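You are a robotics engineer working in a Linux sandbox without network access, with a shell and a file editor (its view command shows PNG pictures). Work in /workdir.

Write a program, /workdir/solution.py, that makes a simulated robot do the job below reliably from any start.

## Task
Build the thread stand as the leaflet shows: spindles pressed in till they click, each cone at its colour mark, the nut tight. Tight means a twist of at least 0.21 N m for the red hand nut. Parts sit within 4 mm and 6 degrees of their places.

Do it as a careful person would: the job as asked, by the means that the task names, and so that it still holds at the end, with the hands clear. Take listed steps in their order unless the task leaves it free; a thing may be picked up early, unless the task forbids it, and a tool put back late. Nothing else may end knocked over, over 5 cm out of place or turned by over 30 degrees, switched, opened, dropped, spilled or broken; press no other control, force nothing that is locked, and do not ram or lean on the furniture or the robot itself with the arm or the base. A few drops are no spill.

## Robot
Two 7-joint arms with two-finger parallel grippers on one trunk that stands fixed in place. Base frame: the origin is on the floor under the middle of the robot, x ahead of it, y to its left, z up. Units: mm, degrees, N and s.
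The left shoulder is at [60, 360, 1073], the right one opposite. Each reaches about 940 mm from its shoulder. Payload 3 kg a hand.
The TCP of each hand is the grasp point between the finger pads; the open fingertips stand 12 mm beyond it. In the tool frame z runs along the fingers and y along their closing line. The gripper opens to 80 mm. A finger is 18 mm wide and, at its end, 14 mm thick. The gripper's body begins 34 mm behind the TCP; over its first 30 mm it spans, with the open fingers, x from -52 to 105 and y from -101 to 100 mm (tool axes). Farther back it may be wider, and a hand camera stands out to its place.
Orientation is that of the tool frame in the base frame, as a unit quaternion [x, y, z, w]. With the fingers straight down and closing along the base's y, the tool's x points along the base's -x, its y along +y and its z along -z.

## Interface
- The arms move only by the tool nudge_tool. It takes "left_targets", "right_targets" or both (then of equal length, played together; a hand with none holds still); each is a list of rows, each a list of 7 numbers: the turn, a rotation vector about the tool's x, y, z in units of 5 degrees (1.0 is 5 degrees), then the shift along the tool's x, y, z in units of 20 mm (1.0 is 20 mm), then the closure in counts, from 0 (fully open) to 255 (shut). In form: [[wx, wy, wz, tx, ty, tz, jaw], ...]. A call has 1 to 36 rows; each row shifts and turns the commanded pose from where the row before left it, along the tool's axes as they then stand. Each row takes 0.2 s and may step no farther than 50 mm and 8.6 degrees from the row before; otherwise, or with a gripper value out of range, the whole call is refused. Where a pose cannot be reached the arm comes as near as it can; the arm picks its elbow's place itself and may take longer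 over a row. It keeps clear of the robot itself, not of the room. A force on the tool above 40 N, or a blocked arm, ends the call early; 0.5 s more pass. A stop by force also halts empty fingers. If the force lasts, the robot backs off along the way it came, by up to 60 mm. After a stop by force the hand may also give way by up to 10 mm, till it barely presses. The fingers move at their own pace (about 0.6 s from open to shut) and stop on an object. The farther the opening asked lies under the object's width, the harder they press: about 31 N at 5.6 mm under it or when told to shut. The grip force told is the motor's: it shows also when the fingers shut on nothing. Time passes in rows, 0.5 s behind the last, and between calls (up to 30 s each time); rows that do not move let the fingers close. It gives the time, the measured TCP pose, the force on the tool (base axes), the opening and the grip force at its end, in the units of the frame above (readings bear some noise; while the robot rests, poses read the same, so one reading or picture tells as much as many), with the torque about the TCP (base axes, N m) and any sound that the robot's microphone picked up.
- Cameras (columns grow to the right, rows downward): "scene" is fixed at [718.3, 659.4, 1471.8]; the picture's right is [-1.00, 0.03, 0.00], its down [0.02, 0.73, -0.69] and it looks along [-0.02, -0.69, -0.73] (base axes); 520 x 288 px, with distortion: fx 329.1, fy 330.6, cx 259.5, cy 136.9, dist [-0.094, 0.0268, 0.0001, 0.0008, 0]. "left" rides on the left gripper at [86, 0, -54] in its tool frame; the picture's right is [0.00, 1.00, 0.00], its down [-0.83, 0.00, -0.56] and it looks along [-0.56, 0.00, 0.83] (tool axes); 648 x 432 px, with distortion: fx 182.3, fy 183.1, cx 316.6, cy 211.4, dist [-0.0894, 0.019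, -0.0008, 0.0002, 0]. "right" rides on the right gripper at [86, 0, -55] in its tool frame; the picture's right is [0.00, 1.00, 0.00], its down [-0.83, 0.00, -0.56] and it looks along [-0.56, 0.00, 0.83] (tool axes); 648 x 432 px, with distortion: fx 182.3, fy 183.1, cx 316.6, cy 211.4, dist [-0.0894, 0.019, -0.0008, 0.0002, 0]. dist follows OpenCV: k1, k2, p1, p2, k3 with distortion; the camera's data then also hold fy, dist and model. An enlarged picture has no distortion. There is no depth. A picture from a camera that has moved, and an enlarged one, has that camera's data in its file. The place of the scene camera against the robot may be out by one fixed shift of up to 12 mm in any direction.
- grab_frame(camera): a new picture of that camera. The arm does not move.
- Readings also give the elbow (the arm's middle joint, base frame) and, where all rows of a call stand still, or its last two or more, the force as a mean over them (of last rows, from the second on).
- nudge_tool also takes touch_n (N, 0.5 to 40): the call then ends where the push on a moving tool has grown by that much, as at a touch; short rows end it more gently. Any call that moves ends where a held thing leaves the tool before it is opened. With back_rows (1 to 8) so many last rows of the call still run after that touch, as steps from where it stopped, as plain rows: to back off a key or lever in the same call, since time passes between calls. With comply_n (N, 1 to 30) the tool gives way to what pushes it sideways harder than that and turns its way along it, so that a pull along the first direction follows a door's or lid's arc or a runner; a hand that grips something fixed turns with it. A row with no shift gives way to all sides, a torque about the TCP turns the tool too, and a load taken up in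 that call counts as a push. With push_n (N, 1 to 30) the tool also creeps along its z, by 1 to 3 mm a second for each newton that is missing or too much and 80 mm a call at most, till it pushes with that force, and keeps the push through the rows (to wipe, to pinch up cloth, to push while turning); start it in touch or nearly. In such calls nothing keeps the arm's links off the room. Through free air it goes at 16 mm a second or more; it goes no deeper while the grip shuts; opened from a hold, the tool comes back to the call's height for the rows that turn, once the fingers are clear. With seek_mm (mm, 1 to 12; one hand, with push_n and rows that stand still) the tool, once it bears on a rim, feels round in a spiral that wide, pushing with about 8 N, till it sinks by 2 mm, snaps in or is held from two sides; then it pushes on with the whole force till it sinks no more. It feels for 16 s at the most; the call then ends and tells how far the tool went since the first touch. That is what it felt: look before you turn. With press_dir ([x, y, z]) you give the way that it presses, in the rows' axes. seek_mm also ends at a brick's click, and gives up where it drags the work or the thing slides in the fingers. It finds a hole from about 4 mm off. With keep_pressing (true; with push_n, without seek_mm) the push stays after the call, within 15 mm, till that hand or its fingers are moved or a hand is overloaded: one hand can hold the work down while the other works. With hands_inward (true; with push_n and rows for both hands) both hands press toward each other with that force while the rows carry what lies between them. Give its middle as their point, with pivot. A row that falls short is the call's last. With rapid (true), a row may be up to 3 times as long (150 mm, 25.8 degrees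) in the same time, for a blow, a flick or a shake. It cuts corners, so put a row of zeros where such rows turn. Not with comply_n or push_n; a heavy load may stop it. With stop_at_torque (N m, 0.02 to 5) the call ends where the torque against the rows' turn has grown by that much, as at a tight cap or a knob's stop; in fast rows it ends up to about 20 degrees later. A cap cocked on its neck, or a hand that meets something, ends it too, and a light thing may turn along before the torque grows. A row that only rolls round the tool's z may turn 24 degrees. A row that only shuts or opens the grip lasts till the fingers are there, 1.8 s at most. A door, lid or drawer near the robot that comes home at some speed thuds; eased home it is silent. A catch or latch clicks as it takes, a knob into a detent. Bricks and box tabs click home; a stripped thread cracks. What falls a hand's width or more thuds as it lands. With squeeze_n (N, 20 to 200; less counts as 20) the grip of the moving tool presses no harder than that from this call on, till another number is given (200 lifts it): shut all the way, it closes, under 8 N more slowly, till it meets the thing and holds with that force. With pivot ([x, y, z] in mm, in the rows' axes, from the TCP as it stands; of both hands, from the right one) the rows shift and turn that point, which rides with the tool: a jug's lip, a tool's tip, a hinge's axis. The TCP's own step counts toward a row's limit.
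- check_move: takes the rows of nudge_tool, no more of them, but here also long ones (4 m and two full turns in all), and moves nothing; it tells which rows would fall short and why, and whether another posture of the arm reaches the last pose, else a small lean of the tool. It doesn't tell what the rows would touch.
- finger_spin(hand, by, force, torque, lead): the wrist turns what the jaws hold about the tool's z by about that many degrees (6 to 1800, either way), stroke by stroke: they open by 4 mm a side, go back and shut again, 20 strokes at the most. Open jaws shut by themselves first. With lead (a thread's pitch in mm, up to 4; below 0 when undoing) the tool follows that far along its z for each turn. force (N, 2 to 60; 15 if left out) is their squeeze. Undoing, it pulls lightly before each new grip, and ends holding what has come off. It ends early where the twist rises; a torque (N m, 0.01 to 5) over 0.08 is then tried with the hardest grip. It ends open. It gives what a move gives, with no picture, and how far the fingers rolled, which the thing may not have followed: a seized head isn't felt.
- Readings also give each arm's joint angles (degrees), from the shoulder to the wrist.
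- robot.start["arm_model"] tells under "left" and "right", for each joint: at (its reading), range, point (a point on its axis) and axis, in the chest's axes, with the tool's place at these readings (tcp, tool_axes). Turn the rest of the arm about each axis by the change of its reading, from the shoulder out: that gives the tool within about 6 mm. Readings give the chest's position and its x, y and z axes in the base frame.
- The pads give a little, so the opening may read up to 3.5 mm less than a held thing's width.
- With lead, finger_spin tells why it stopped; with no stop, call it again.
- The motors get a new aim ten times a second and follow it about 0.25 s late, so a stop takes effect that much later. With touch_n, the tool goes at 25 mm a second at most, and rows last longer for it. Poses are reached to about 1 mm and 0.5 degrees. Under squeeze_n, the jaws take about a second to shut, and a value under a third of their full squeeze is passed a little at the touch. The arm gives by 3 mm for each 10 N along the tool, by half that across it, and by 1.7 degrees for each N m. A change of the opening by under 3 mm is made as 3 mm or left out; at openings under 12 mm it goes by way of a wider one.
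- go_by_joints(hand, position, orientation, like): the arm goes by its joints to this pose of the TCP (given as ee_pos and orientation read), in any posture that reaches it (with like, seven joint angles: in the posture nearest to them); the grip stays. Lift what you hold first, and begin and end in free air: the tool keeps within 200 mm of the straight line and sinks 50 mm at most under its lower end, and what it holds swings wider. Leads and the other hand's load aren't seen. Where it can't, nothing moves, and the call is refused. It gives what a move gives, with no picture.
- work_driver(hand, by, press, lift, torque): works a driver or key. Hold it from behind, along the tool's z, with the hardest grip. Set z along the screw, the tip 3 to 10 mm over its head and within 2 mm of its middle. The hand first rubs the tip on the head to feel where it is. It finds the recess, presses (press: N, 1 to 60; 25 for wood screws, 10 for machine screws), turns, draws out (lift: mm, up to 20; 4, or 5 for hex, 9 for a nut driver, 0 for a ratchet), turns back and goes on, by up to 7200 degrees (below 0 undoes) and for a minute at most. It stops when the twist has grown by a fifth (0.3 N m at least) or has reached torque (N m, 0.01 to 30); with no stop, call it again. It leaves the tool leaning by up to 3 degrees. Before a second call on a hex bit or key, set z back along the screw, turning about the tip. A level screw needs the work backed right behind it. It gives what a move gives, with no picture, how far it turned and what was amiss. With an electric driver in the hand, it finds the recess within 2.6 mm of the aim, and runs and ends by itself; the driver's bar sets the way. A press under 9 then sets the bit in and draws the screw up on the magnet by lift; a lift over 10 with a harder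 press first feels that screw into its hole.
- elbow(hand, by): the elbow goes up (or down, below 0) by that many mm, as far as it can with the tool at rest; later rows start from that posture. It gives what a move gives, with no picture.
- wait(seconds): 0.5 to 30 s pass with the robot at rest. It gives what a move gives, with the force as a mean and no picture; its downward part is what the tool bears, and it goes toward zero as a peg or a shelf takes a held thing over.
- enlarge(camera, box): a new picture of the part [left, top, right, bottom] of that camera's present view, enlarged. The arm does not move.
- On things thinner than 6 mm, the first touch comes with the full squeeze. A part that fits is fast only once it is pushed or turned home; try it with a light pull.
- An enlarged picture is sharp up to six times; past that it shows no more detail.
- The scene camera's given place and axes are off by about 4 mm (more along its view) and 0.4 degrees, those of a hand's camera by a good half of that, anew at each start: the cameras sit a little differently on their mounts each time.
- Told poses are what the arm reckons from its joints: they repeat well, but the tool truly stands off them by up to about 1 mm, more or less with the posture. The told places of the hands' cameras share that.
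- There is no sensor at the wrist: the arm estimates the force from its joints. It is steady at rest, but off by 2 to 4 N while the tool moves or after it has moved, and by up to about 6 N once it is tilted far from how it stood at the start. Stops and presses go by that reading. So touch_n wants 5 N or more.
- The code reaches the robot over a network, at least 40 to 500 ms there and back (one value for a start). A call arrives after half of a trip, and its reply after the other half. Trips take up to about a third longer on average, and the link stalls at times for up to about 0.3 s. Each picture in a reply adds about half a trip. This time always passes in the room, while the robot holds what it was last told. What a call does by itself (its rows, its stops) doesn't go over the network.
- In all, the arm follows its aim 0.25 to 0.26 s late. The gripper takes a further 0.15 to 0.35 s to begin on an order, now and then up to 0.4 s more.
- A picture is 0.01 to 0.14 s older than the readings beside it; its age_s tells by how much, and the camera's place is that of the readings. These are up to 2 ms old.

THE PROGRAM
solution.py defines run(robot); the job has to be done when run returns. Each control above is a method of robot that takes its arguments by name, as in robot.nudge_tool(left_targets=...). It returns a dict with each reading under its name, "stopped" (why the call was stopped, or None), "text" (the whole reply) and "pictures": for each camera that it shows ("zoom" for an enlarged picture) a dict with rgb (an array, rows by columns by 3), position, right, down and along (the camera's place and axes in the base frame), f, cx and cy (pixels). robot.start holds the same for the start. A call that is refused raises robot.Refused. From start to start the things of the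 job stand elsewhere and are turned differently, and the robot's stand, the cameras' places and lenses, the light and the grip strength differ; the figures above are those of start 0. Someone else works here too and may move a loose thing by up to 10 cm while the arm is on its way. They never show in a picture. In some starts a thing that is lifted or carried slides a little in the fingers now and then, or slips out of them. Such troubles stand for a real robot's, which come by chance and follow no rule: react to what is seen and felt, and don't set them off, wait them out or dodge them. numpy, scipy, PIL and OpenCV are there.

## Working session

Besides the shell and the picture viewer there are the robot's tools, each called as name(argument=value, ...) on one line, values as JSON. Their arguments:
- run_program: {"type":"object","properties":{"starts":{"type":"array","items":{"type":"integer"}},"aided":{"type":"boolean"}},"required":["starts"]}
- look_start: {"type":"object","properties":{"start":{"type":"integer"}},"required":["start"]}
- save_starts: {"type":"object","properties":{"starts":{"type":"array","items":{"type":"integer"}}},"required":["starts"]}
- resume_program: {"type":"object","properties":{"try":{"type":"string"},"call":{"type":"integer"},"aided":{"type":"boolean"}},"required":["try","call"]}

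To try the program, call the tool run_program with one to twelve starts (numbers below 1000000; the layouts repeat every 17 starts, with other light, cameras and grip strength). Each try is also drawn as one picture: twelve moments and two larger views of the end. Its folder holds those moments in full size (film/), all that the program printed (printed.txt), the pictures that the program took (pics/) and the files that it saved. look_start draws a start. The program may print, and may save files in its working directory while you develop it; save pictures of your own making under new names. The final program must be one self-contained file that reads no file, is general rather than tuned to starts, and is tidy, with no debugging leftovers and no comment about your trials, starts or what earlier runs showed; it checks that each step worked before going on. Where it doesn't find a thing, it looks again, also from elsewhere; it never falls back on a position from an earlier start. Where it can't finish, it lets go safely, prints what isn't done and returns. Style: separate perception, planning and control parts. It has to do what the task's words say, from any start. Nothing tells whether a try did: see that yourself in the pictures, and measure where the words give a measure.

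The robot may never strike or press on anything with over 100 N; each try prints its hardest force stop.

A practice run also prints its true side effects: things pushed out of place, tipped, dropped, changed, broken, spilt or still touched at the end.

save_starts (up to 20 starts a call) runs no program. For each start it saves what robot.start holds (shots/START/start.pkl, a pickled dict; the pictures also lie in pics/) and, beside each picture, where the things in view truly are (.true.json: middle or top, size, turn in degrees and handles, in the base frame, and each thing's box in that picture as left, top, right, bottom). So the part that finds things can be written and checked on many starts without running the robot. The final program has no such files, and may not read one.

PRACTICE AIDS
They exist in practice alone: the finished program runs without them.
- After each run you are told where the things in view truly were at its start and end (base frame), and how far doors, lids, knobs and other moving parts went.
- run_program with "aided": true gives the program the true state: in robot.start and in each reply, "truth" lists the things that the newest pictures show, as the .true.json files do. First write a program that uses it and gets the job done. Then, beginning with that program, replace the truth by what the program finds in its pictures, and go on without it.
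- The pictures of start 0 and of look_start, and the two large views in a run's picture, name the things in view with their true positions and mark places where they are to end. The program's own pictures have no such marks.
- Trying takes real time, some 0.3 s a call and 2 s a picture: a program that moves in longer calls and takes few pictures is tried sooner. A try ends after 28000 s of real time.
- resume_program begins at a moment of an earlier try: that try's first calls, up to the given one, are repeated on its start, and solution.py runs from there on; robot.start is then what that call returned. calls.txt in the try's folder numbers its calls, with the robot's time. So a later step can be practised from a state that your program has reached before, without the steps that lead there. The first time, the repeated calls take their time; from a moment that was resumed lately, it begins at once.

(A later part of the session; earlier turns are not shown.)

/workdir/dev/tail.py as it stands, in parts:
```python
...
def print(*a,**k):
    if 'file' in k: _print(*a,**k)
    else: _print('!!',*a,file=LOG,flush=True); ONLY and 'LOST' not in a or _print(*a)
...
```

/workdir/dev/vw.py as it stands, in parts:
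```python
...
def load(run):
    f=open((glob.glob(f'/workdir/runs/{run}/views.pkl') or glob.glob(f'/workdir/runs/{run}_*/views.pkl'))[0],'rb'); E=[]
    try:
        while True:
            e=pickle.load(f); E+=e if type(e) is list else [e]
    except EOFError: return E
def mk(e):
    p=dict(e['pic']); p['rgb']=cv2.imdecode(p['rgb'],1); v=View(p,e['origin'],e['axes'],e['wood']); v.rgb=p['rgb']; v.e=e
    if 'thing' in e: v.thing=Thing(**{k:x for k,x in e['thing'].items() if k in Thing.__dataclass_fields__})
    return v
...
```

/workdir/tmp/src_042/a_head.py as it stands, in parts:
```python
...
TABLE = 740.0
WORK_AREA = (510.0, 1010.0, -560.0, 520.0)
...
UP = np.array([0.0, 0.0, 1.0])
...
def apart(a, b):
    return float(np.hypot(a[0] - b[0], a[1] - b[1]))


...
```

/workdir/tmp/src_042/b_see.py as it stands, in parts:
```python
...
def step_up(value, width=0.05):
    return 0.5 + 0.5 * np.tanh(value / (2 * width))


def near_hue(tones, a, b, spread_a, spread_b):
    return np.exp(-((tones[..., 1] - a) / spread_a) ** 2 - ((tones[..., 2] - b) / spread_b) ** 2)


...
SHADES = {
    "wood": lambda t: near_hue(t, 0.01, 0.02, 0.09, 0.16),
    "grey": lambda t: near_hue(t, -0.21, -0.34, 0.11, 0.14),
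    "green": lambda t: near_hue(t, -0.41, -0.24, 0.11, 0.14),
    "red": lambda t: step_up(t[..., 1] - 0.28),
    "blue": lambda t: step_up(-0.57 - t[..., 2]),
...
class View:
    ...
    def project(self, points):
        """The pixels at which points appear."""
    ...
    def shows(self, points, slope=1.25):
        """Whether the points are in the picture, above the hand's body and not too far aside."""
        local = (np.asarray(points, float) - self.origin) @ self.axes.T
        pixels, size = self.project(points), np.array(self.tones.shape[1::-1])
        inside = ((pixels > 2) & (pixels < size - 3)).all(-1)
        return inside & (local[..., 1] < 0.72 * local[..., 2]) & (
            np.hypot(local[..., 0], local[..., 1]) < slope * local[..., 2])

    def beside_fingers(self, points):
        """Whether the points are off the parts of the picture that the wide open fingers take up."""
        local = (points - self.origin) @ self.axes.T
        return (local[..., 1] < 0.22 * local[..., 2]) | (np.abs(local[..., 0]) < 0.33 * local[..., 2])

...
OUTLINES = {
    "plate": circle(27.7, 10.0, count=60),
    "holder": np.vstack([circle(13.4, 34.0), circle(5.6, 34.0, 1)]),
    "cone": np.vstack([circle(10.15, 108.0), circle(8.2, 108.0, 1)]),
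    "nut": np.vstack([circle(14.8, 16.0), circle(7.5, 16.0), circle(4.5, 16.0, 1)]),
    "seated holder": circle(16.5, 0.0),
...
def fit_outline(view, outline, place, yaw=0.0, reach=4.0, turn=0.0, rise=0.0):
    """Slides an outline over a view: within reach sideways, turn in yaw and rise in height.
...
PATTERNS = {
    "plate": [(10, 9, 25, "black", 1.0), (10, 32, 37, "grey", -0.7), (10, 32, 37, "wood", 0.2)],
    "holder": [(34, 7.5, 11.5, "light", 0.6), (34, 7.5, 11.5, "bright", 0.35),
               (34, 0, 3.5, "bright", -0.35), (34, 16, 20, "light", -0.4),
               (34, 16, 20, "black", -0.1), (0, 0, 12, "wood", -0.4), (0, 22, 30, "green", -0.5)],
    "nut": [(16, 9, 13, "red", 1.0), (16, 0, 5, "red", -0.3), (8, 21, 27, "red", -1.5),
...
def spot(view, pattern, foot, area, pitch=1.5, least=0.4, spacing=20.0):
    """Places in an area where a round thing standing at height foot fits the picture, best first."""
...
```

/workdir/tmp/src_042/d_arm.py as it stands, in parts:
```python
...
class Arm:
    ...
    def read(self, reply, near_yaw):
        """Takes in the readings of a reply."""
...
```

```bash
cd /workdir; cat src/a_head.py src/b_see.py
```

```text
"""Builds the thread stand: spindles, plates, holders, cones, mast, guide bar and hand nut.

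The hands lean outward, camera on the far side, which gives them the reach for the stand.
A hand's pose is the array (x, y, z, yaw, lean); a thing's place is the middle of its foot.
"""
import copy
import itertools
import re
from dataclasses import dataclass

import cv2
import numpy as np
from scipy.spatial.transform import Rotation

# ------------------------------------------------------------------ the kit (mm)
TABLE = 740.0
WORK_AREA = (510.0, 1010.0, -560.0, 520.0)
SPARE_AREA = (570.0, 880.0, -400.0, 401.0)
BASE_TOP, BOSS_TOP, SOCKET_TOP = 16.0, 32.0, 44.0
ROW_X, MARK_X = 8.0, -41.0
STATIONS = (124.0, 52.0, -52.0, -124.0)
COLOURS = ("red", "white", "blue", "yellow")
RACK_FLOOR, RACK_PITCH = 5.0, 45.0
SPINDLE_LOOSE, SPINDLE_HOME, MAST_HOME = 23.0, 16.0, 16.0
MAST_SHOULDER, MAST_TENON, BAR_SEAT = 189.0, 200.0, 190.0
THREAD_TURNS, TIGHT = 6.0, 0.21
HEIGHT = {"plate": 10.0, "holder": 34.0, "cone": 108.0, "nut": 16.0, "bar": 12.0,
          "spindle": 100.0, "mast": 213.0, "rack": 25.0,
          "fallen spindle": 10.0, "fallen holder": 32.0, "fallen cone": 54.0, "fallen mast": 16.0,
          "tumbled plate": 56.0, "tumbled holder": 44.0, "tumbled nut": 34.0}
COUNT = {"spindle": 4, "plate": 4, "holder": 4, "cone": 4, "mast": 1, "bar": 1, "nut": 1}

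# Things are stacks of upright rounded prisms: x, y, half length, half width, radius, top.
SHAPES = {
    "plate": [(0, 0, 0, 0, 28, 10)],
    "holder": [(0, 0, 0, 0, 15, 34)],
    "cone": [(0, 0, 0, 0, 27, 35), (0, 0, 0, 0, 24, 70), (0, 0, 0, 0, 20.5, 98),
             (0, 0, 0, 0, 10, 108)],
    "nut": [(0, 0, 0, 0, 15, 16)],
    "bar": [(0, 0, 11, 140, 0, 13)],
    "spindle": [(0, 0, 0, 0, 5, 100)],
    "mast": [(0, 0, 8, 8, 0, MAST_SHOULDER), (0, 0, 5.5, 5.5, 0, MAST_TENON), (0, 0, 0, 0, 4, 213)],
    "rack": [(0, 0, 31, 115, 0, HEIGHT["rack"])],
    "base": [(0, 0, 55, 160, 0, BASE_TOP), (ROW_X, 0, 13.5, 13.5, 0, SOCKET_TOP),
             *((ROW_X, y, 0, 0, 12, BOSS_TOP) for y in STATIONS)],
    "leaflet": [(150 + low / 4, 0, 150 - low / 4, 220, 0, high)
                for low, high in itertools.pairwise((0, 20, 50, 90, 140, 200, 280, 400))],
    "fallen spindle": [(0, 0, 50, 5, 0, 10)],
    "fallen holder": [(0, 0, 17, 16, 0, 32)],
    "fallen cone": [(-36, 0, 18, 27, 0, 53), (0, 0, 18, 23.5, 0, 47), (36, 0, 18, 20, 0, 40)],
    "fallen mast": [(0, 0, 107, 8, 0, 16)],
    "tumbled plate": [(0, 0, 0, 0, 28, 56)],
    "tumbled holder": [(0, 0, 0, 0, 20, 44)],
    "tumbled nut": [(0, 0, 0, 0, 16, 34)],
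    "mark": [(0, 0, 6.5, 16, 0, 1)],
}

# Parts that may be dropped: the radius at the foot, and the degrees by which the side tapers.
# A fallen part lies on its side; its yaw and slope lead from its foot to its top.
# A tumbled part is a squat one at any tilt, taken for a ball; it rises along its yaw.
# The place of either is under its middle.
TAPERS = {"spindle": (5.0, 0.0), "holder": (16.5, 5.2), "cone": (27.8, 5.1), "mast": (8.0, 0.0),
          "plate": (27.7, 0.0), "nut": (14.8, 0.0)}
TILTS = {"plate": (0, 20, 35, 50, 65, 78, 90), "nut": (0, 30, 55, 90), "holder": (0, 30, 150, 180)}

# ------------------------------------------------------------------ the hand (tool frame, mm)
CAMERA_PLACE = np.array([85.5, 0.0, -54.3])
CAMERA_AXES = np.array([[0.0, 1.0, 0.0], [-0.8269, 0.0, -0.5624], [-0.5624, 0.0, 0.8269]])
FINGERTIP_DROP, LOWEST_TCP, WRIST_TO_TCP = 14.7, 16.0, 300.0
WIDE_TURN = 100.0
UP = np.array([0.0, 0.0, 1.0])


@dataclass(eq=False)
class Thing:
    """Something on the table, as it was seen or as it is to stand."""
    kind: str
    place: np.ndarray
    yaw: float = 0.0
    colour: str = ""
    slope: float = 0.0
    tilt: float = 0.0

    @property
    def name(self):
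        return f"{self.colour} {self.kind}".strip()

    @property
    def part(self):
        return self.kind.split()[-1]

    def point(self, x=0.0, y=0.0, z=0.0):
        return self.place + turned((x, y, z + self.slope * x), self.yaw)


def radius_at(kind, height):
    radius, taper = TAPERS[kind]
    return radius - height * np.sin(np.radians(taper))


def heading(yaw):
    return np.array([np.cos(np.radians(yaw)), np.sin(np.radians(yaw)), 0.0])


def turned(points, yaw):
    return Rotation.from_euler("z", yaw, degrees=True).apply(points)


def bearing(vector):
    return np.degrees(np.arctan2(vector[..., 1], vector[..., 0]))


def wrap(angle, period=360.0):
    return (angle + period / 2) % period - period / 2


def apart(a, b):
    return float(np.hypot(a[0] - b[0], a[1] - b[1]))


def around(place, reach):
    return (max(place[0] - reach, WORK_AREA[0]), min(place[0] + reach, WORK_AREA[1]),
            max(place[1] - reach, WORK_AREA[2]), min(place[1] + reach, WORK_AREA[3]))


def within(place, area):
    return area[0] < place[0] < area[1] and area[2] < place[1] < area[3]


def attitude(poses):
    yaw, lean = np.asarray(poses)[..., 3], np.asarray(poses)[..., 4]
    return Rotation.from_euler("ZYX", np.stack([yaw, -lean, 180 + 0 * yaw], -1), degrees=True)


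def shifted(pose, shift):
    return pose + np.r_[shift, 0.0, 0.0]


def prisms(things, swell=0.0):
    """Rows of x, y, yaw, half length, half width, radius and top, in the base frame."""
    return np.array([(*thing.point(x, y)[:2], thing.yaw, length, width, radius + swell,
                      thing.place[2] + top)
                     for thing in things
                     for x, y, length, width, radius, top in SHAPES[thing.kind]]).reshape(-1, 7)


def underside(kind):
    """Points over the underside of a thing, from the middle of its foot."""
    def span(middle, half):
        return middle + np.linspace(-half, half, int(half / 7) + 2)

    return np.array([(along, across, 0.0) for x, y, length, width, radius, _ in SHAPES[kind]
                     for along in span(x, length + radius) for across in span(y, width + radius)])


def floor(points, solids):
    """The height of what lies under each point: the top of a prism, or else the table."""
    return np.max([np.where(side_distance(points, prism) < 1e-9, prism[6], TABLE) for prism in solids], 0)


def side_distance(points, prism):
    x, y, yaw, length, width, radius, _ = prism
    offset = points[..., :2] - (x, y)
    along, across = (np.abs(offset @ heading(yaw + turn)[:2]) for turn in (0, 90))
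    return np.hypot(np.maximum(along - length, 0), np.maximum(across - width, 0)) - radius


# ================================================================== perception
def step_up(value, width=0.05):
    return 0.5 + 0.5 * np.tanh(value / (2 * width))


def near_hue(tones, a, b, spread_a, spread_b):
    return np.exp(-((tones[..., 1] - a) / spread_a) ** 2 - ((tones[..., 2] - b) / spread_b) ** 2)


# Tones are log brightness, log red/green and log green/blue, each less that of the table top.
SHADES = {
    "wood": lambda t: near_hue(t, 0.01, 0.02, 0.09, 0.16),
    "grey": lambda t: near_hue(t, -0.21, -0.34, 0.11, 0.14),
    "green": lambda t: near_hue(t, -0.41, -0.24, 0.11, 0.14),
    "red": lambda t: step_up(t[..., 1] - 0.28),
    "blue": lambda t: step_up(-0.57 - t[..., 2]),
    "yellow": lambda t: step_up(t[..., 2] - 0.28) * step_up(0.25 - t[..., 1]),
    "white": lambda t: near_hue(t, -0.19, -0.28, 0.12, 0.16) * step_up(t[..., 0] - 0.05),
    "black": lambda t: SHADES["grey"](t) * step_up(-0.05 - t[..., 0]),
    "light": lambda t: near_hue(t, -0.19, -0.31, 0.12, 0.16) * step_up(t[..., 0] + 0.2),
    "glare": lambda t: SHADES["paper"](t) * step_up(t[..., 0] - 0.45),
    "metal": lambda t: np.maximum(near_hue(t, -0.19, -0.31, 0.14, 0.18) * step_up(t[..., 0] + 0.45),
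                                  SHADES["glare"](t)),
    "steel": lambda t: near_hue(t, -0.2 - 0.06 * t[..., 0], -0.3, 0.09, 0.2),
    "paper": lambda t: step_up(-0.12 - t[..., 2]),
    "bright": lambda t: np.clip(t[..., 0], -1.0, 0.6),
}


class View:
    """One picture, with the means to look up points of the room in it."""

    def __init__(self, picture, origin, axes, wood=0.0):
        self.origin, self.axes = np.asarray(origin, float), axes
        self.focal = np.array([picture["f"], picture.get("fy", picture["f"])])
        self.middle = np.array([picture["cx"], picture["cy"]])
        self.dist = picture.get("dist")
        logs = np.log(cv2.GaussianBlur(picture["rgb"].astype(np.float32), (0, 0), 0.6) + 4)
        tones = np.dstack([logs.mean(2), logs[..., 0] - logs[..., 1], logs[..., 1] - logs[..., 2]])
        self.tones = (tones - wood).astype(np.float32)

    def project(self, points):
        """The pixels at which points appear."""
        local = (np.asarray(points, float) - self.origin) @ self.axes.T
        x, y = (local[..., i] / np.maximum(local[..., 2], 1.0) for i in (0, 1))
        if self.dist is not None:
            k1, k2, p1, p2 = self.dist[:4]
            r2 = x * x + y * y
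            k = 1 + k1 * r2 + k2 * r2 * r2
            x, y = (x * k + 2 * p1 * x * y + p2 * (r2 + 2 * x * x),
                    y * k + 2 * p2 * x * y + p1 * (r2 + 2 * y * y))
        return np.stack([x, y], -1) * self.focal + self.middle

    def sample(self, points):
        pixels = np.clip(self.project(points), -9999, 9999).astype(np.float32)
        tones = cv2.remap(self.tones, pixels.reshape(-1, pixels.shape[-2], 2), None,
                          cv2.INTER_LINEAR, borderMode=cv2.BORDER_REPLICATE)
        return tones.reshape(*pixels.shape[:-1], 3)

    def shows(self, points, slope=1.25):
        """Whether the points are in the picture, above the hand's body and not too far aside."""
        local = (np.asarray(points, float) - self.origin) @ self.axes.T
        pixels, size = self.project(points), np.array(self.tones.shape[1::-1])
        inside = ((pixels > 2) & (pixels < size - 3)).all(-1)
        return inside & (local[..., 1] < 0.72 * local[..., 2]) & (
            np.hypot(local[..., 0], local[..., 1]) < slope * local[..., 2])

    def beside_fingers(self, points):
        """Whether the points are off the parts of the picture that the wide open fingers take up."""
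        local = (points - self.origin) @ self.axes.T
        return (local[..., 1] < 0.22 * local[..., 2]) | (np.abs(local[..., 0]) < 0.33 * local[..., 2])

    def pixel_size(self, point):
        return float((point - self.origin) @ self.axes[2] / self.focal[0])


def level_grid(area, height, pitch):
    xs, ys = np.arange(area[0], area[1], pitch), np.arange(area[2], area[3], pitch)
    return np.stack(np.meshgrid(xs, ys, [height], indexing="ij"), -1)[:, :, 0]


def table_tone(view):
    points = level_grid((540, 900, view.origin[1] - 250, view.origin[1] + 250), TABLE, 5.0)
    return np.median(view.sample(points)[view.shows(points)], axis=0)


def find_mount(picture, opening):
    """The camera's true place and axes in the tool frame, from the seams of the finger pads."""
    t, points, normals = np.linspace(-5.5, 5.5, 12), [], []
    for side in (1, -1):
        points += [(8.35, side * (opening / 2 + 9.9), s + 2.5) for s in t]
        points += [(s, side * (opening / 2 + 8.42), -5.7) for s in t]
        normals += [(0, side, 0)] * 2 * len(t)
    points, normals = np.array(points), np.array(normals)
    view, best = View(picture, np.zeros(3), CAMERA_AXES), np.zeros(4)
    for span, count, gap in ((9.0, 19, 1.0), (1.2, 7, 0.5), (0.4, 5, 0.3), (0.15, 5, 0.25)):
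        shifts = np.linspace(-span, span, count)
        rolls = np.linspace(-span, span, 5) * 0.6 if span < 2 else [0.0]
        grid = best + np.array(list(itertools.product(shifts, shifts, shifts, rolls)))
        unroll = Rotation.from_rotvec(-np.radians(grid[:, 3:]) * CAMERA_AXES[2]).as_matrix()
        seen = np.einsum("gij,gnj->gni", unroll,
                         points - CAMERA_PLACE - (grid[:, :3] @ CAMERA_AXES)[:, None])
        rise = (view.sample(seen + gap * normals) - view.sample(seen - gap * normals))[..., 0]
        scores = (np.minimum(rise, 0.8) if gap > 0.4 else rise).mean(1)
        best = grid[scores.argmax()]
    if scores.max() < 0.4:
        return None
    roll = Rotation.from_rotvec(np.radians(best[3]) * CAMERA_AXES[2])
    return CAMERA_PLACE + best[:3] @ CAMERA_AXES, roll.apply(CAMERA_AXES)


# An outline is an array of rows: point, normal, and the sign of the step in brightness
# along the normal (0 where any change of tone will do).
def circle(radius, z, sign=0, x=0.0, y=0.0, count=40):
    normals = heading_fan(count)
    return np.c_[normals * radius + (x, y, z), normals, np.full(count, sign)]


def heading_fan(count):
    angles = np.arange(count) * 2 * np.pi / count
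    return np.c_[np.cos(angles), np.sin(angles), np.zeros(count)]


def rectangle(half_x, half_y, z, sign=0, x=0.0, y=0.0, count=8):
    rows = []
    for side, t in itertools.product((1, -1), np.linspace(-0.8, 0.8, count)):
        rows.append((x + side * half_x, y + t * half_y, z, side, 0, 0, sign))
        rows.append((x + t * half_x, y + side * half_y, z, 0, side, 0, sign))
    return np.array(rows)


def flanks(kind, start, end, count, radius=None):
    """Both sides of a fallen part, between two distances from its foot."""
    return np.array([(s - HEIGHT[kind] / 2, side * (radius or radius_at(kind, s)), radius_at(kind, s),
                      0, side, 0, 0) for s in np.linspace(start, end, count) for side in (1, -1)])


def rim(kind, s, count, radius=None):
    """The upper arc of a fallen part at a distance s from its foot."""
    radius, slope = radius or radius_at(kind, s), np.sin(np.radians(TAPERS[kind][1]))
    return np.array([(s - HEIGHT[kind] / 2 + slope * radius * np.cos(angle), radius * np.sin(angle),
                      radius_at(kind, s) + radius * np.cos(angle), 1, 0, 0, 0)
                     for angle in np.linspace(-0.9, 0.9, count)])


def silhouette(kind, tilt, distance):
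    """The edge of a tilted round part about its middle, from straight above, and its bore if that shows."""
    ends = [circle(radius_at(kind, s), s - HEIGHT[kind] / 2)[:, :3] for s in (0, HEIGHT[kind])]
    bore = circle(4.5 if kind == "nut" else 5.6, HEIGHT[kind] / 2 * np.sign(90 - tilt), count=20)
    turn = Rotation.from_euler("y", -tilt, degrees=True)
    ends, bore[:, :3] = turn.apply(np.vstack(ends)), turn.apply(bore[:, :3])
    hull = cv2.convexHull((ends[:, :2] / (1 - ends[:, 2:] / distance)).astype(np.float32))[:, 0]
    lengths = np.cumsum(np.linalg.norm(hull - np.roll(hull, 1, axis=0), axis=1))
    x, y = (np.interp(np.arange(50) * lengths[-1] / 50, lengths, xy, period=lengths[-1]) for xy in hull.T)
    normals = np.c_[np.roll(y, -1) - np.roll(y, 1), np.roll(x, 1) - np.roll(x, -1)]
    edge = np.c_[x, y, 0 * x, normals / np.linalg.norm(normals, axis=1, keepdims=True), 0 * x, 0 * x]
    return np.vstack([edge, bore]) if abs(90 - tilt) > 35 else edge


def hidden(points, origin, solids):
    """Which points have one of the prisms between them and the camera."""
    blocked, sight = np.zeros(len(points), bool), origin - points
    for prism, part in itertools.product(solids, (0.3, 0.65, 1.0)):
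< truncated lines 331-445 >
...x = np.unravel_index(total.argmax(), total.shape)
        found.append((grid[index], float(total[index])))
        total[np.hypot(*(grid[..., i] - grid[index][i] for i in (0, 1))) < spacing] = -1
    return found


def shade_map(view, shade, grid, solids=()):
    """How much of a shade each point shows. If any prisms are given, they and the fingers do not count."""
    cover = (SHADES[shade](view.sample(grid)) * view.shows(grid, 1.8)).astype(np.float32)
    if len(solids):
        points = grid[cover > 0.05]
        cover[cover > 0.05] *= view.beside_fingers(points) & ~hidden(points, view.origin, solids)
    return cover


def spot_oblong(view, shade, half_x, half_y, z, area, pitch=3.0, solids=()):
    """The place, yaw and score of the oblong of a shade that fits best."""
    grid = level_grid(area, TABLE + z, pitch)
    cover = shade_map(view, shade, grid, solids)
    steps = np.arange(-int((half_y + 30) / pitch), int((half_y + 30) / pitch) + 1) * pitch
    cells = np.stack(np.meshgrid(steps, steps, indexing="ij"), -1)
    best = (None, 0.0, -1.0)
    for yaw in range(-90, 90, 3):
        outside = np.maximum(np.abs(cells @ heading(yaw)[:2]) - half_x,
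                             np.abs(cells @ heading(yaw + 90)[:2]) - half_y)
        body, edge = outside < -1, (outside > 4) & (outside < 14)
        kernel = (body / body.sum() - edge / edge.sum()).astype(np.float32)
        scores = cv2.filter2D(cover, -1, kernel, borderType=cv2.BORDER_CONSTANT)
        if scores.max() > best[2]:
            index = np.unravel_index(scores.argmax(), scores.shape)
            best = (grid[index] - z * UP, float(yaw), float(scores.max()))
    return best


LEAST_SCORE = {"plate": 0.9, "holder": 0.62, "nut": 0.42, "spindle": 0.8,
               "red": 0.55, "white": 0.58, "blue": 0.42, "yellow": 0.42}
LEAST_QUALITY = {"plate": 0.5, "holder": 0.5, "nut": 0.6, "spindle": 0.5, "cone": 0.64, "base": 0.6}


def extent(thing, sinks):
    """The points that a view must take in for recognising a thing."""
    points = turned(OUTLINES[thing.kind][:, :3], thing.yaw) + thing.place
    return np.vstack([points - sink * UP for sink in (0, *sinks)])


def thread_colour(view, place):
    """The shade round the tip of a cone; white, which shadows tint, is what is left over."""
    tones = view.sample(circle(14.0, 98.0)[:, :3] + place)
    return next((shade for shade in ("red", "blue", "yellow", "green", "wood")
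                 if SHADES[shade](tones).mean() > 0.4), "white")


def recognise(view, thing, reach, sinks=(), behind=(), turn=3.0, least=0.45):
    """The thing as the view shows it within reach of its place, or None.

    It may also stand lower by about one of the sinks, if that fits clearly better.
    Edges that lie behind the given things are left out.
    """
    outline, turn = OUTLINES[thing.kind], turn * (thing.kind in ("bar", "mast"))
    solids = np.vstack([prisms(behind, swell=2.5), prisms([thing] * (thing.kind == "mast"))])
    outline = outline[~hidden(thing.place + turned(outline[:, :3], thing.yaw), view.origin, solids)]
    level = fit_outline(view, outline, thing.place, thing.yaw, reach, turn)
    fits = [fit_outline(view, outline, thing.place - sink * UP, thing.yaw, reach, turn, 7.0)
            for sink in sinks]
    fits = [fit for fit in fits if abs(fit[0][2] - thing.place[2]) > 2 and fit[2] > level[2] + 0.04]
    place, yaw, quality = max([level, *fits], key=lambda fit: fit[2])
    if thing.kind in ROD_TOPS and quality < 0.62:
        top = view.sample(circle(2.0, HEIGHT[thing.kind])[:, :3] + place)
        quality *= SHADES["steel"](top).mean() > 0.4
    if quality < least or thing.colour not in ("", thread_colour(view, place)):
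        return None
    return Thing(thing.kind, place, yaw, thing.colour)


def lookalikes(known, kind):
    """The things that a search for a dropped part must not look at, as prisms."""
    return prisms([thing for thing in known
                   if thing.kind == kind or thing.kind not in ("base", "rack", "plate", "nut")], 4.0)


def spot_standing(view, kind, area, known, footing):
    """The likeliest place in an area for a rod that has come down on its foot, or None.

    For any rod, footing tells the height at which it would rest.
    """
    best, least = None, 0.64
    for ledge in (0.0, RACK_FLOOR, HEIGHT["plate"], BASE_TOP, HEIGHT["rack"], BOSS_TOP):
        for place, _ in spot(view, PATTERNS[f"stray {kind}"], TABLE + ledge, area, least=0.5):
            ray = place + HEIGHT[kind] * UP - view.origin
            beyond = view.origin + ray[None] * (TABLE - view.origin[2]) / ray[2]
            if (abs(footing(Thing(kind, place)) - place[2]) < 2 and view.beside_fingers(beyond)
                    and not hidden(beyond, view.origin, lookalikes(known, kind))):
                place, yaw, quality = max((fit_outline(view, ROD_TOPS[kind], place, yaw, 3.0, 15.0)
                                           for yaw in (-30, 0, 30)), key=lambda fit: fit[2])
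                if quality > least:
                    best, least = Thing(kind, place, yaw), quality
    return best


def dropped_shade(kind, colour):
    return {"plate": "black", "nut": "red"}.get(kind, "metal" if colour in ("", "white") else colour)


def spot_dropped(view, kind, colour, area, known):
    """The likeliest place in an area for a part that has fallen over or tumbled, or None."""
    radius = radius_at(kind, HEIGHT[kind] / 2)
    shade, solids = dropped_shade(kind, colour), lookalikes(known, kind)
    if f"fallen {kind}" in SHAPES:
        place, yaw, score = spot_oblong(view, shade, radius, 0.47 * HEIGHT[kind], radius, area, 2.0, solids)
        return Thing(f"fallen {kind}", place, wrap(yaw + 90, 180), colour) if score > 0.35 else None
    grid = level_grid(area, TABLE + 9.0, 2.0)
    share = cv2.GaussianBlur(shade_map(view, shade, grid, solids), (0, 0), 0.3 * radius)
    place = grid[np.unravel_index(share.argmax(), share.shape)] - 9.0 * UP
    return Thing(f"tumbled {kind}", place) if share.max() > 0.15 else None


def fits_on_side(view, guess):
    """Yields ways in which a part may lie on its side: quality, thing and points on its surface."""
    kind, length = f"fallen {guess.part}", HEIGHT[guess.part]
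    turns = {"holder": range(0, 360, 15), "spindle": [0]}.get(guess.part, [0, 180])
    slides = {"holder": [0], "mast": range(-32, 33, 16)}.get(guess.part, [-16, 0, 16])
    for turn, slide in itertools.product(turns, slides) if kind in SHAPES else ():
        place, yaw, quality = fit_outline(view, OUTLINES[kind], guess.point(slide), guess.yaw + turn,
                                          reach=9.0, turn=6.0)
        thing = Thing(kind, place, wrap(yaw), guess.colour)
        yield quality, thing, [thing.point(along * length, 0.0, 0.8 * HEIGHT[kind])
                               for along in np.linspace(-0.35, 0.35, 15)]


def fits_tumbled(view, guess):
    """The like for a squat part at any tilt."""
    part, kind = guess.part, f"tumbled {guess.part}"
    for tilt in TILTS.get(part, ()):
        middle = guess.place + UP * (TAPERS[part][0] * np.sin(np.radians(tilt))
                                     + HEIGHT[part] / 2 * abs(np.cos(np.radians(tilt))))
        outline = silhouette(part, tilt, view.origin[2] - middle[2])
        yaws, turn = (range(0, 360, 12), 12.0) if tilt % 180 else ([0], 0.0)
        for reach, rise in ((18.0, 12.0), (3.0, 6.0)):
            middle, yaw, _ = max((fit_outline(view, outline, middle, yaw, reach) for yaw in yaws),
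                                 key=lambda fit: fit[2])
            middle, yaw, quality = fit_outline(view, outline, middle, yaw, 3.0, turn, rise)
        yield (quality, Thing(kind, middle - HEIGHT[kind] / 2 * UP, wrap(yaw), tilt=tilt),
               middle + turned(0.75 * outline[:50, :3], yaw))


def recognise_dropped(view, guess):
    """A fallen or tumbled part as a close-up from straight above shows it, or None."""
    fits = (*fits_on_side(view, guess), *fits_tumbled(view, guess))
    quality, thing, surface = max(fits, key=lambda fit: fit[0])
    match = SHADES[dropped_shade(thing.part, thing.colour)](view.sample(surface)).mean()
    return thing if quality > 0.54 and match > 0.5 else None


def find_round(view, kind, area, foot):
    """The upright parts of a kind in an area, each with a score."""
    found = []
    for colour in COLOURS if kind == "cone" else ("",):
        name = colour or kind
        for place, score in spot(view, PATTERNS[name], foot, area, least=LEAST_SCORE[name]):
            place, _, quality = fit_outline(view, OUTLINES[kind], place)
            if quality >= LEAST_QUALITY[kind]:
                found.append((Thing(kind, place, 0.0, colour), score + quality))
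    return found


def find_misplaced(view, seats):
    """The cone, if it has come down on one of these seats."""
    return [cone for seat in seats
            for cone, _ in find_round(view, "cone", around(seat.place, 8), seat.place[2])
            if cone.colour == seat.colour][:1]


def find_bar(view):
    """The bar, as a dark strip that shows at least three of its eyelets."""
    place, yaw, _ = spot_oblong(view, "black", 11.0, 140.0, HEIGHT["bar"], WORK_AREA)
    sides = OUTLINES["bar"][np.abs(OUTLINES["bar"][:, 0]) == 11]
    place, yaw, _ = fit_outline(view, sides, place, yaw, 5.0, 3.0)
    places = place + np.outer(np.arange(-150, 151, 1.5), heading(yaw + 90))
    rims = turned(EYELETS[:, :3], yaw) + places[:, None]
    strength = edge_strength(view, rims, turned(EYELETS[:, 3:6], yaw), EYELETS[:, 6], 2.0)
    support = np.sort((strength * view.shows(rims, 1.8)).reshape(len(places), 4, -1).mean(2))[:, 1]
    if support.max() < 0.55:
        return []
    place, yaw, quality = fit_outline(view, OUTLINES["bar"], places[support.argmax()], yaw, 3.0, 2.0)
    return [(Thing("bar", place, yaw), quality)]


def find_base(view):
    """The base, turned so that its marks lie at MARK_X, and the station of each colour."""
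    place, yaw, _ = spot_oblong(view, "green", 55.0, 160.0, BASE_TOP, WORK_AREA)
    place, yaw, quality = max((fit_outline(view, OUTLINES["base"], place, yaw + turn, 5.0, 3.0)
                               for turn in (0, 180)), key=lambda fit: fit[2])
    base = Thing("base", place, wrap(yaw))
    tones = view.sample([[base.point(MARK_X, station + y, BASE_TOP) for y in (-8, 0, 8)]
                         for station in STATIONS])
    match = {colour: SHADES[colour](tones).mean(1) for colour in COLOURS}
    order = max(itertools.permutations(COLOURS),
                key=lambda order: sum(match[colour][i] for i, colour in enumerate(order)))
    if quality < LEAST_QUALITY["base"] or sum(match[c][i] for i, c in enumerate(order)) < 2.4:
        return None
    return base, dict(zip(order, STATIONS))


def find_leaflet(view):
    """The leaflet, by its foot: a long line with the table before it and paper behind."""
    leaflet, least = None, 0.6
    for yaw in range(-24, 25, 2):
        grid = level_grid((-130, 130, -450, 450), TABLE, 4.0) @ turned(np.eye(3), yaw) + (970, 0, 0)
        paper = SHADES["paper"](view.sample(grid))
        scores = cv2.blur((paper[3:] - paper[:-3]) * view.shows(grid[3:], 2.2), (105, 1))
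        if scores.max() > least:
            row, column = np.unravel_index(scores.argmax(), scores.shape)
            leaflet, least = Thing("leaflet", grid[row + 1, column], yaw), scores.max()
    return leaflet


def find_rack(view, spindles):
    """The rack and the parts in it, from a full row of spindles."""
    for first, last in itertools.combinations(spindles, 2):
        pitch = (last.place - first.place) / 3
        row = [[other for other in spindles if apart(other.place, first.place + i * pitch) < 5]
               for i in range(4)]
        if all(row) and abs(np.linalg.norm(pitch) - RACK_PITCH) < 3:
            yaw = wrap(bearing(pitch) + 90, 180)
            ends = (first.place - pitch, last.place + pitch)
            end = max(ends, key=lambda end: fit_outline(view, MAST_OUTLINE, end, yaw)[2])
            middle = min(row[1][0].place, row[2][0].place, key=lambda place: apart(place, end))
            return (Thing("rack", middle - RACK_FLOOR * UP, yaw),
                    [Thing("mast", end, yaw), *(near[0] for near in row)])
    return None


def find_parts(view, area, fitted):
    """The loose parts in an area, surest first, less those that are only fitted ones seen askew."""
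    def top(thing):
        return view.project(thing.point(z=HEIGHT[thing.kind]))

    kinds = [kind for kind in COUNT if sum(thing.kind == kind for thing in fitted) < COUNT[kind]]
    found = find_bar(view) if "bar" in kinds else []
    for kind in ("spindle", "plate", "holder", "cone", "nut"):
        if kind in kinds:
            found += find_round(view, kind, area, TABLE + RACK_FLOOR * (kind == "spindle"))
    return [thing for thing, _ in sorted(found, key=lambda pair: -pair[1])
            if not any(other.kind == thing.kind and np.linalg.norm(top(other) - top(thing))
                       * view.pixel_size(other.place) < 20 for other in fitted)]


class Camera:
    """A hand's camera. Its pose on the hand is calibrated from the fingers and from parallax."""

    def __init__(self, robot, side):
        self.robot, self.side, self.wood = robot, side, 0.0
        self.place, self.axes = CAMERA_PLACE, CAMERA_AXES
        self.frame = View(robot.start["pictures"][side], CAMERA_PLACE, CAMERA_AXES)

    def view(self, picture, tcp, tool=None):
        if tool is None:
            tool = np.array([picture[axis] for axis in ("right", "down", "along")]).T @ CAMERA_AXES
        return View(picture, tcp + tool @ self.place, self.axes @ tool.T, self.wood)

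    def wide(self, tcp):
        return self.view(self.robot.grab_frame(camera=self.side)["pictures"][self.side], tcp)

    def enlarged(self, box):
        box = [float(edge) for edge in box]
        return self.robot.enlarge(camera=self.side, box=box)["pictures"]["zoom"]

    def close_up(self, points, tcp, tool=None):
        """An enlarged view that takes in these points of the tool frame."""
        pixels, size = self.frame.project(points), np.array(self.frame.tones.shape[1::-1])
        half = np.clip(((np.ptp(pixels, axis=0) / 2 + 16) / (3, 2)).max(), 18, 108) * np.array([3, 2])
        middle = np.clip((pixels.min(0) + pixels.max(0)) / 2, half, size - half)
        return self.view(self.enlarged([*(middle - half), *(middle + half)]), tcp, tool)

    def calibrate_on_fingers(self, opening):
        mount = find_mount(self.enlarged([205, 215, 429, 364]), opening)
        if mount:
            self.place, self.axes = mount
        return bool(mount)

    def calibrate_on_parallax(self, tool, climb, drift):
        """Corrects the tilt, given how far a fixed thing seemed to drift as the hand climbed."""
        turn = Rotation.from_rotvec(tool.inv().apply(np.cross(UP, drift) / climb))
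        self.place, self.axes = turn.apply(self.place), turn.apply(self.axes)
```

```bash
cd /workdir; sed -n 160,285p src/b_see.py; cat dev/st.py; ls -la tmp/ds.pkl; nproc; free -m
```

```text
def hidden(points, origin, solids):
    """Which points have one of the prisms between them and the camera."""
    blocked, sight = np.zeros(len(points), bool), origin - points
    for prism, part in itertools.product(solids, (0.3, 0.65, 1.0)):
        climb = np.clip(part * (prism[6] - points[:, 2]) / sight[:, 2], 0, 1)
        blocked |= (climb > 0.004) & (side_distance(points + climb[:, None] * sight, prism) < 1e-9)
    return blocked


MAST_OUTLINE = np.vstack([rectangle(8.0, 8.0, MAST_SHOULDER), rectangle(5.5, 5.5, MAST_TENON),
                          circle(2.6, 213.0, count=24)])
ROD_TOPS = {"spindle": circle(4.5, 100.0, -1), "mast": MAST_OUTLINE}
EYELETS = np.vstack([circle(7.0, 12.0, -1, 0.0, y, 16) for y in STATIONS])
OUTLINES = {
    "plate": circle(27.7, 10.0, count=60),
    "holder": np.vstack([circle(13.4, 34.0), circle(5.6, 34.0, 1)]),
    "cone": np.vstack([circle(10.15, 108.0), circle(8.2, 108.0, 1)]),
    "nut": np.vstack([circle(14.8, 16.0), circle(7.5, 16.0), circle(4.5, 16.0, 1)]),
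    "seated holder": circle(16.5, 0.0),
    "spindle": np.vstack([circle(5.0, 99.1), circle(4.02, 100.0)]),
    "spindle foot": circle(5.0, 1.0)[np.r_[-9:10]],
    "mast": MAST_OUTLINE,
    "mast foot": np.array([*((8, y, 0, 1, 0, 0, 0) for y in np.linspace(-6, 6, 12)),
                           *((8, 8 * side, z, 0, side, 0, 0) for side in (1, -1)
                             for z in range(3, 40, 6))]),
    "bar": np.vstack([rectangle(11.0, 140.0, 12.0, count=16), rectangle(5.9, 5.9, 12.0, count=4),
                      EYELETS]),
    "base": np.vstack([rectangle(55.0, 160.0, BASE_TOP - 2, count=20),
                       *(rectangle(6.5, 16.0, BASE_TOP, 0, MARK_X, y, 4) for y in STATIONS)]),
    "boss": np.vstack([circle(11.55, BOSS_TOP), circle(6.45, BOSS_TOP), circle(5.1, BOSS_TOP - 1.3, 1)]),
    "socket": np.vstack([rectangle(14.0, 14.0, SOCKET_TOP), rectangle(8.5, 8.5, SOCKET_TOP - 2, 1)]),
    "fallen spindle": np.vstack([flanks("spindle", 3, 97, 20), rim("spindle", 0, 10, 4.0),
                                 rim("spindle", 100, 10, 4.0)]),
    "fallen holder": np.vstack([flanks("holder", 3, 31, 14), rim("holder", 0, 14), rim("holder", 34, 14)]),
    "fallen cone": np.vstack([flanks("cone", 12, 92, 20), flanks("cone", 103, 107, 3, 10.3),
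                              rim("cone", 7, 12, 25.0), rim("cone", 99, 8, 18.0), rim("cone", 108, 6, 10.3)]),
    "fallen mast": np.vstack([flanks("mast", 4, 185, 20), flanks("mast", 191, 198, 4, 5.5),
                              flanks("mast", 202, 211, 4, 4.0), rim("mast", 0, 10)]),
}


def edge_strength(view, points, normals, signs, gap):
    change = view.sample(points + gap * normals) - view.sample(points - gap * normals)
    any_change = np.sqrt(change[..., 0] ** 2 + 4 * (change[..., 1:] ** 2).sum(-1))
    strength = np.where(signs == 0, any_change, signs * change[..., 0])
    return strength / (np.abs(strength) + 0.15)


def fit_outline(view, outline, place, yaw=0.0, reach=4.0, turn=0.0, rise=0.0):
    """Slides an outline over a view: within reach sideways, turn in yaw and rise in height.

    Returns the place, the yaw and how well edges of the picture bear the outline out (0 to 1).
    """
    outline = outline[view.shows(turned(outline[:, :3], yaw) + place, 2.0)]
    if len(outline) < 12:
        return np.array(place, float), yaw, 0.0
    centre = turned(outline[:, :3].mean(0), yaw) + place
    pixel, sight = view.pixel_size(centre), centre - view.origin
    moves = np.array([[1, 0, 0], [0, 1, 0], sight / sight[2]])
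    spans, offset = np.array([reach, reach, rise, turn], float), np.zeros(4)
    count = int(np.clip(reach / max(0.7, pixel), 3, 12))
    counts = np.array([count, count, 3, 3])
    while True:
        step = spans / counts
        grid = offset + np.array(list(itertools.product(
            *(np.linspace(-s, s, 2 * n + 1) if s else [0.0] for s, n in zip(spans, counts)))))
        spin = Rotation.from_euler("z", yaw + grid[:, 3:], degrees=True).as_matrix()
        points = outline[:, :3] @ spin.swapaxes(1, 2) + (place + grid[:, :3] @ moves)[:, None]
        scores = edge_strength(view, points, outline[:, 3:6] @ spin.swapaxes(1, 2), outline[:, 6],
                               max(0.8 * step[0], 1.3 * pixel)).mean(1)
        offset = grid[scores.argmax()]
        if step[0] < 0.25 * pixel:
            return place + offset[:3] @ moves, yaw + offset[3], float(scores.max())
        spans, counts = step * (1.2, 1.2, 1.5, 1.5), np.array([3, 3, 3, 3])


# A pattern is a list of rings: height, inner radius, outer radius, shade, weight.
def cone_pattern(colour):
    return [(8, 20, 24, colour, 0.25), (40, 17, 20, colour, 0.25), (70, 15, 17, colour, 0.2),
            (98, 12, 15, colour, 0.3), (108, 0, 6, colour, -0.3), (2, 31, 35, colour, -0.2),
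            (98, 21, 25, colour, -0.2)]


PATTERNS = {
    "plate": [(10, 9, 25, "black", 1.0), (10, 32, 37, "grey", -0.7), (10, 32, 37, "wood", 0.2)],
    "holder": [(34, 7.5, 11.5, "light", 0.6), (34, 7.5, 11.5, "bright", 0.35),
               (34, 0, 3.5, "bright", -0.35), (34, 16, 20, "light", -0.4),
               (34, 16, 20, "black", -0.1), (0, 0, 12, "wood", -0.4), (0, 22, 30, "green", -0.5)],
    "nut": [(16, 9, 13, "red", 1.0), (16, 0, 5, "red", -0.3), (8, 21, 27, "red", -1.5),
            (8, 21, 27, "grey", -0.5), (8, 21, 27, "green", -1.0)],
    "spindle": [(100, 0, 3.2, "light", 1.1), (100, 8, 12, "grey", -1.5),
                (100, 8, 12, "green", -1.0)],
    "stray spindle": [(100, 0, 3.2, "light", 0.8), (100, 0, 3.2, "bright", 0.5),
                      (100, 7, 11, "light", -1.2), (100, 7, 11, "bright", -0.3)],
    "stray mast": [(213, 0, 3, "metal", 0.4), (200, 0, 5, "metal", 0.3), (189, 0, 7, "metal", 0.4),
                   (213, 9, 14, "metal", -0.4), (189, 15, 20, "metal", -0.6)],
    **{colour: cone_pattern(colour) for colour in COLOURS},
}


def spot(view, pattern, foot, area, pitch=1.5, least=0.4, spacing=20.0):
    """Places in an area where a round thing standing at height foot fits the picture, best first."""
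    margin = pitch * np.ceil(40 / pitch)
    area = np.array(area) + (-margin, margin, -margin, margin)
    total, planes = 0.0, {}
    for z, inner, outer, shade, weight in pattern:
        if z not in planes:
            planes[z] = view.sample(level_grid(area, foot + z, pitch))
        steps = np.arange(-int(outer / pitch), int(outer / pitch) + 1) * pitch
        radius = np.hypot(*np.meshgrid(steps, steps))
        ring = ((radius >= inner) & (radius <= outer)).astype(np.float32)
        total = total + weight * cv2.filter2D(SHADES[shade](planes[z]), -1, ring / ring.sum())
    grid = level_grid(area, foot, pitch)
    total[~(view.shows(grid) & view.shows(grid + max(planes) * UP))] = -1
    edge = int(margin / pitch)
    total, grid = total[edge:-edge, edge:-edge], grid[edge:-edge, edge:-edge]
    found = []
    while total.max() > least and len(found) < 12:
        index = np.unravel_index(total.argmax(), total.shape)
        found.append((grid[index], float(total[index])))
        total[np.hypot(*(grid[..., i] - grid[index][i] for i in (0, 1))) < spacing] = -1
    return found


def shade_map(view, shade, grid, solids=()):
    """How much of a shade each point shows. If any prisms are given, they and the fingers do not count."""
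import sys; _a=sys.argv; sys.argv=['x']
exec(open('/workdir/dev/vw.py').read()); sys.argv=_a
exec(''.join(open(f'/workdir/src/{n}.py').read() for n in ('c_plan','d_arm','e_job')))
def _rich(o):
    if type(o) is tuple and len(o)==3 and isinstance(o[0],str) and o[0]=='@':
        r=object.__new__(globals()[o[1]]); r.__dict__.update(_rich(o[2])); return r
    if isinstance(o,dict): return {k:_rich(v) for k,v in o.items()}
    if type(o) in(list,tuple): return type(o)(_rich(v) for v in o)
    return o
def state(run,i):
    d=_rich(pickle.load(open(f'/workdir/runs/{run}/state_{i:02d}.pkl','rb')))
    d['scene'].__dict__.setdefault('doubted',[])
    return d['scene'],{k:a[0]['linkage'] for k,a in d['arms'].items()}
def step_of(run,call):
    s=None
    for l in open(f'/workdir/runs/{run}/log.txt'):
        if l.startswith('STEP') and int(l.split()[3])<=call: s=int(l.split()[1])
    return s
-rw-r--r-- 1 agent agent 199457785 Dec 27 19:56 tmp/ds.pkl
2
               total        used        free      shared  buff/cache   available
Mem:            3984         497        2671          13        1091        3486
Swap:              0           0           0
```

```bash
cd /workdir; cat > tmp/q9.py <<'EOF'
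exec(open('/workdir/dev/st.py').read())
import time
cv2.setNumThreads(1)
part=int(sys.argv[1])
DS=pickle.load(open('/workdir/tmp/ds.pkl','rb'))
burnt=lambda t,b: SHADES['paper'](t)*step_up(t[...,0]-b)
SHADES['w1']=lambda t: np.maximum(SHADES['white'](t),burnt(t,0.3))
SHADES['pale']=lambda t: np.maximum(near_hue(t,-0.18,-0.24,0.13,0.19)*step_up(t[...,0]+0.2),burnt(t,0.3))
def pat(side,top,w=(0.25,0.25,0.2,0.3),neg=None):
    neg=neg or top
    return [(8,20,24,side,w[0]),(40,17,20,side,w[1]),(70,15,17,side,w[2]),(98,12,15,top,w[3]),(108,0,6,neg,-0.3),(2,31,35,neg,-0.2),(98,21,25,neg,-0.2)]
V={'v0':PATTERNS['white'],'v1':pat('w1','w1'),'v3':pat('pale','w1',(0.15,0.15,0.2,0.5)),'v4':pat('w1','w1',(0.15,0.15,0.2,0.5))}
def job(j):
    r,i,e=DS[j]; v=mk(e); out=[]
    T=[t for t in e['truth'] if 'white thread' in t['name'] and t['tilt']<3]
    cache=[]
    for n,P in V.items():
        got=False
        for p,s in spot(v,P,TABLE,WORK_AREA,least=0.35)[:4]:
            c=[x for x in cache if apart(x[0],p)<1.6]
            if c: p,q=c[0][1:]
            else:
                p0=p; p,_,q=fit_outline(v,OUTLINES['cone'],p); cache.append((p0,p,q))
            ok=any(apart(t['centre'],p)<14 and t['centre'][2]<800 for t in T); got|=ok
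            up=any(t['centre'][2]>800 and np.linalg.norm(v.project(np.r_[t['centre'][:2],t['centre'][2]+54])-v.project(p+108*UP))<12 for t in T)
            if not up: out.append((n,r,i,ok,s,q,p))
        for t in T:
            p=np.r_[t['centre'][:2],TABLE]
            if not got and t['centre'][2]<800 and v.shows(p,1.0) and v.shows(p+108*UP,1.0) and v.beside_fingers(p+108*UP): out.append((n,r,i,True,0,0,p))
    return out
R=[]; t0=time.time()
for j in range(part,len(DS),2):
    R+=job(j)
    if j%20<2: print(j,time.time()-t0,flush=True); pickle.dump(R,open(f'/workdir/tmp/q9_{part}.pkl','wb'))
pickle.dump(R,open(f'/workdir/tmp/q9_{part}.pkl','wb')); print('done')
EOF
export OMP_NUM_THREADS=1 OPENBLAS_NUM_THREADS=1
(timeout 1500 python3 tmp/q9.py 0 > tmp/q9_0.log 2>&1 &) ; (timeout 1500 python3 tmp/q9.py 1 > tmp/q9_1.log 2>&1 &) ; sleep 60; cat tmp/q9_?.log
```

```text
0 1.7486860752105713
20 17.2005774974823
40 33.48673152923584
60 50.030946016311646
1 2.115549325942993
21 18.748952627182007
41 34.95056223869324
61 51.790772676467896
```

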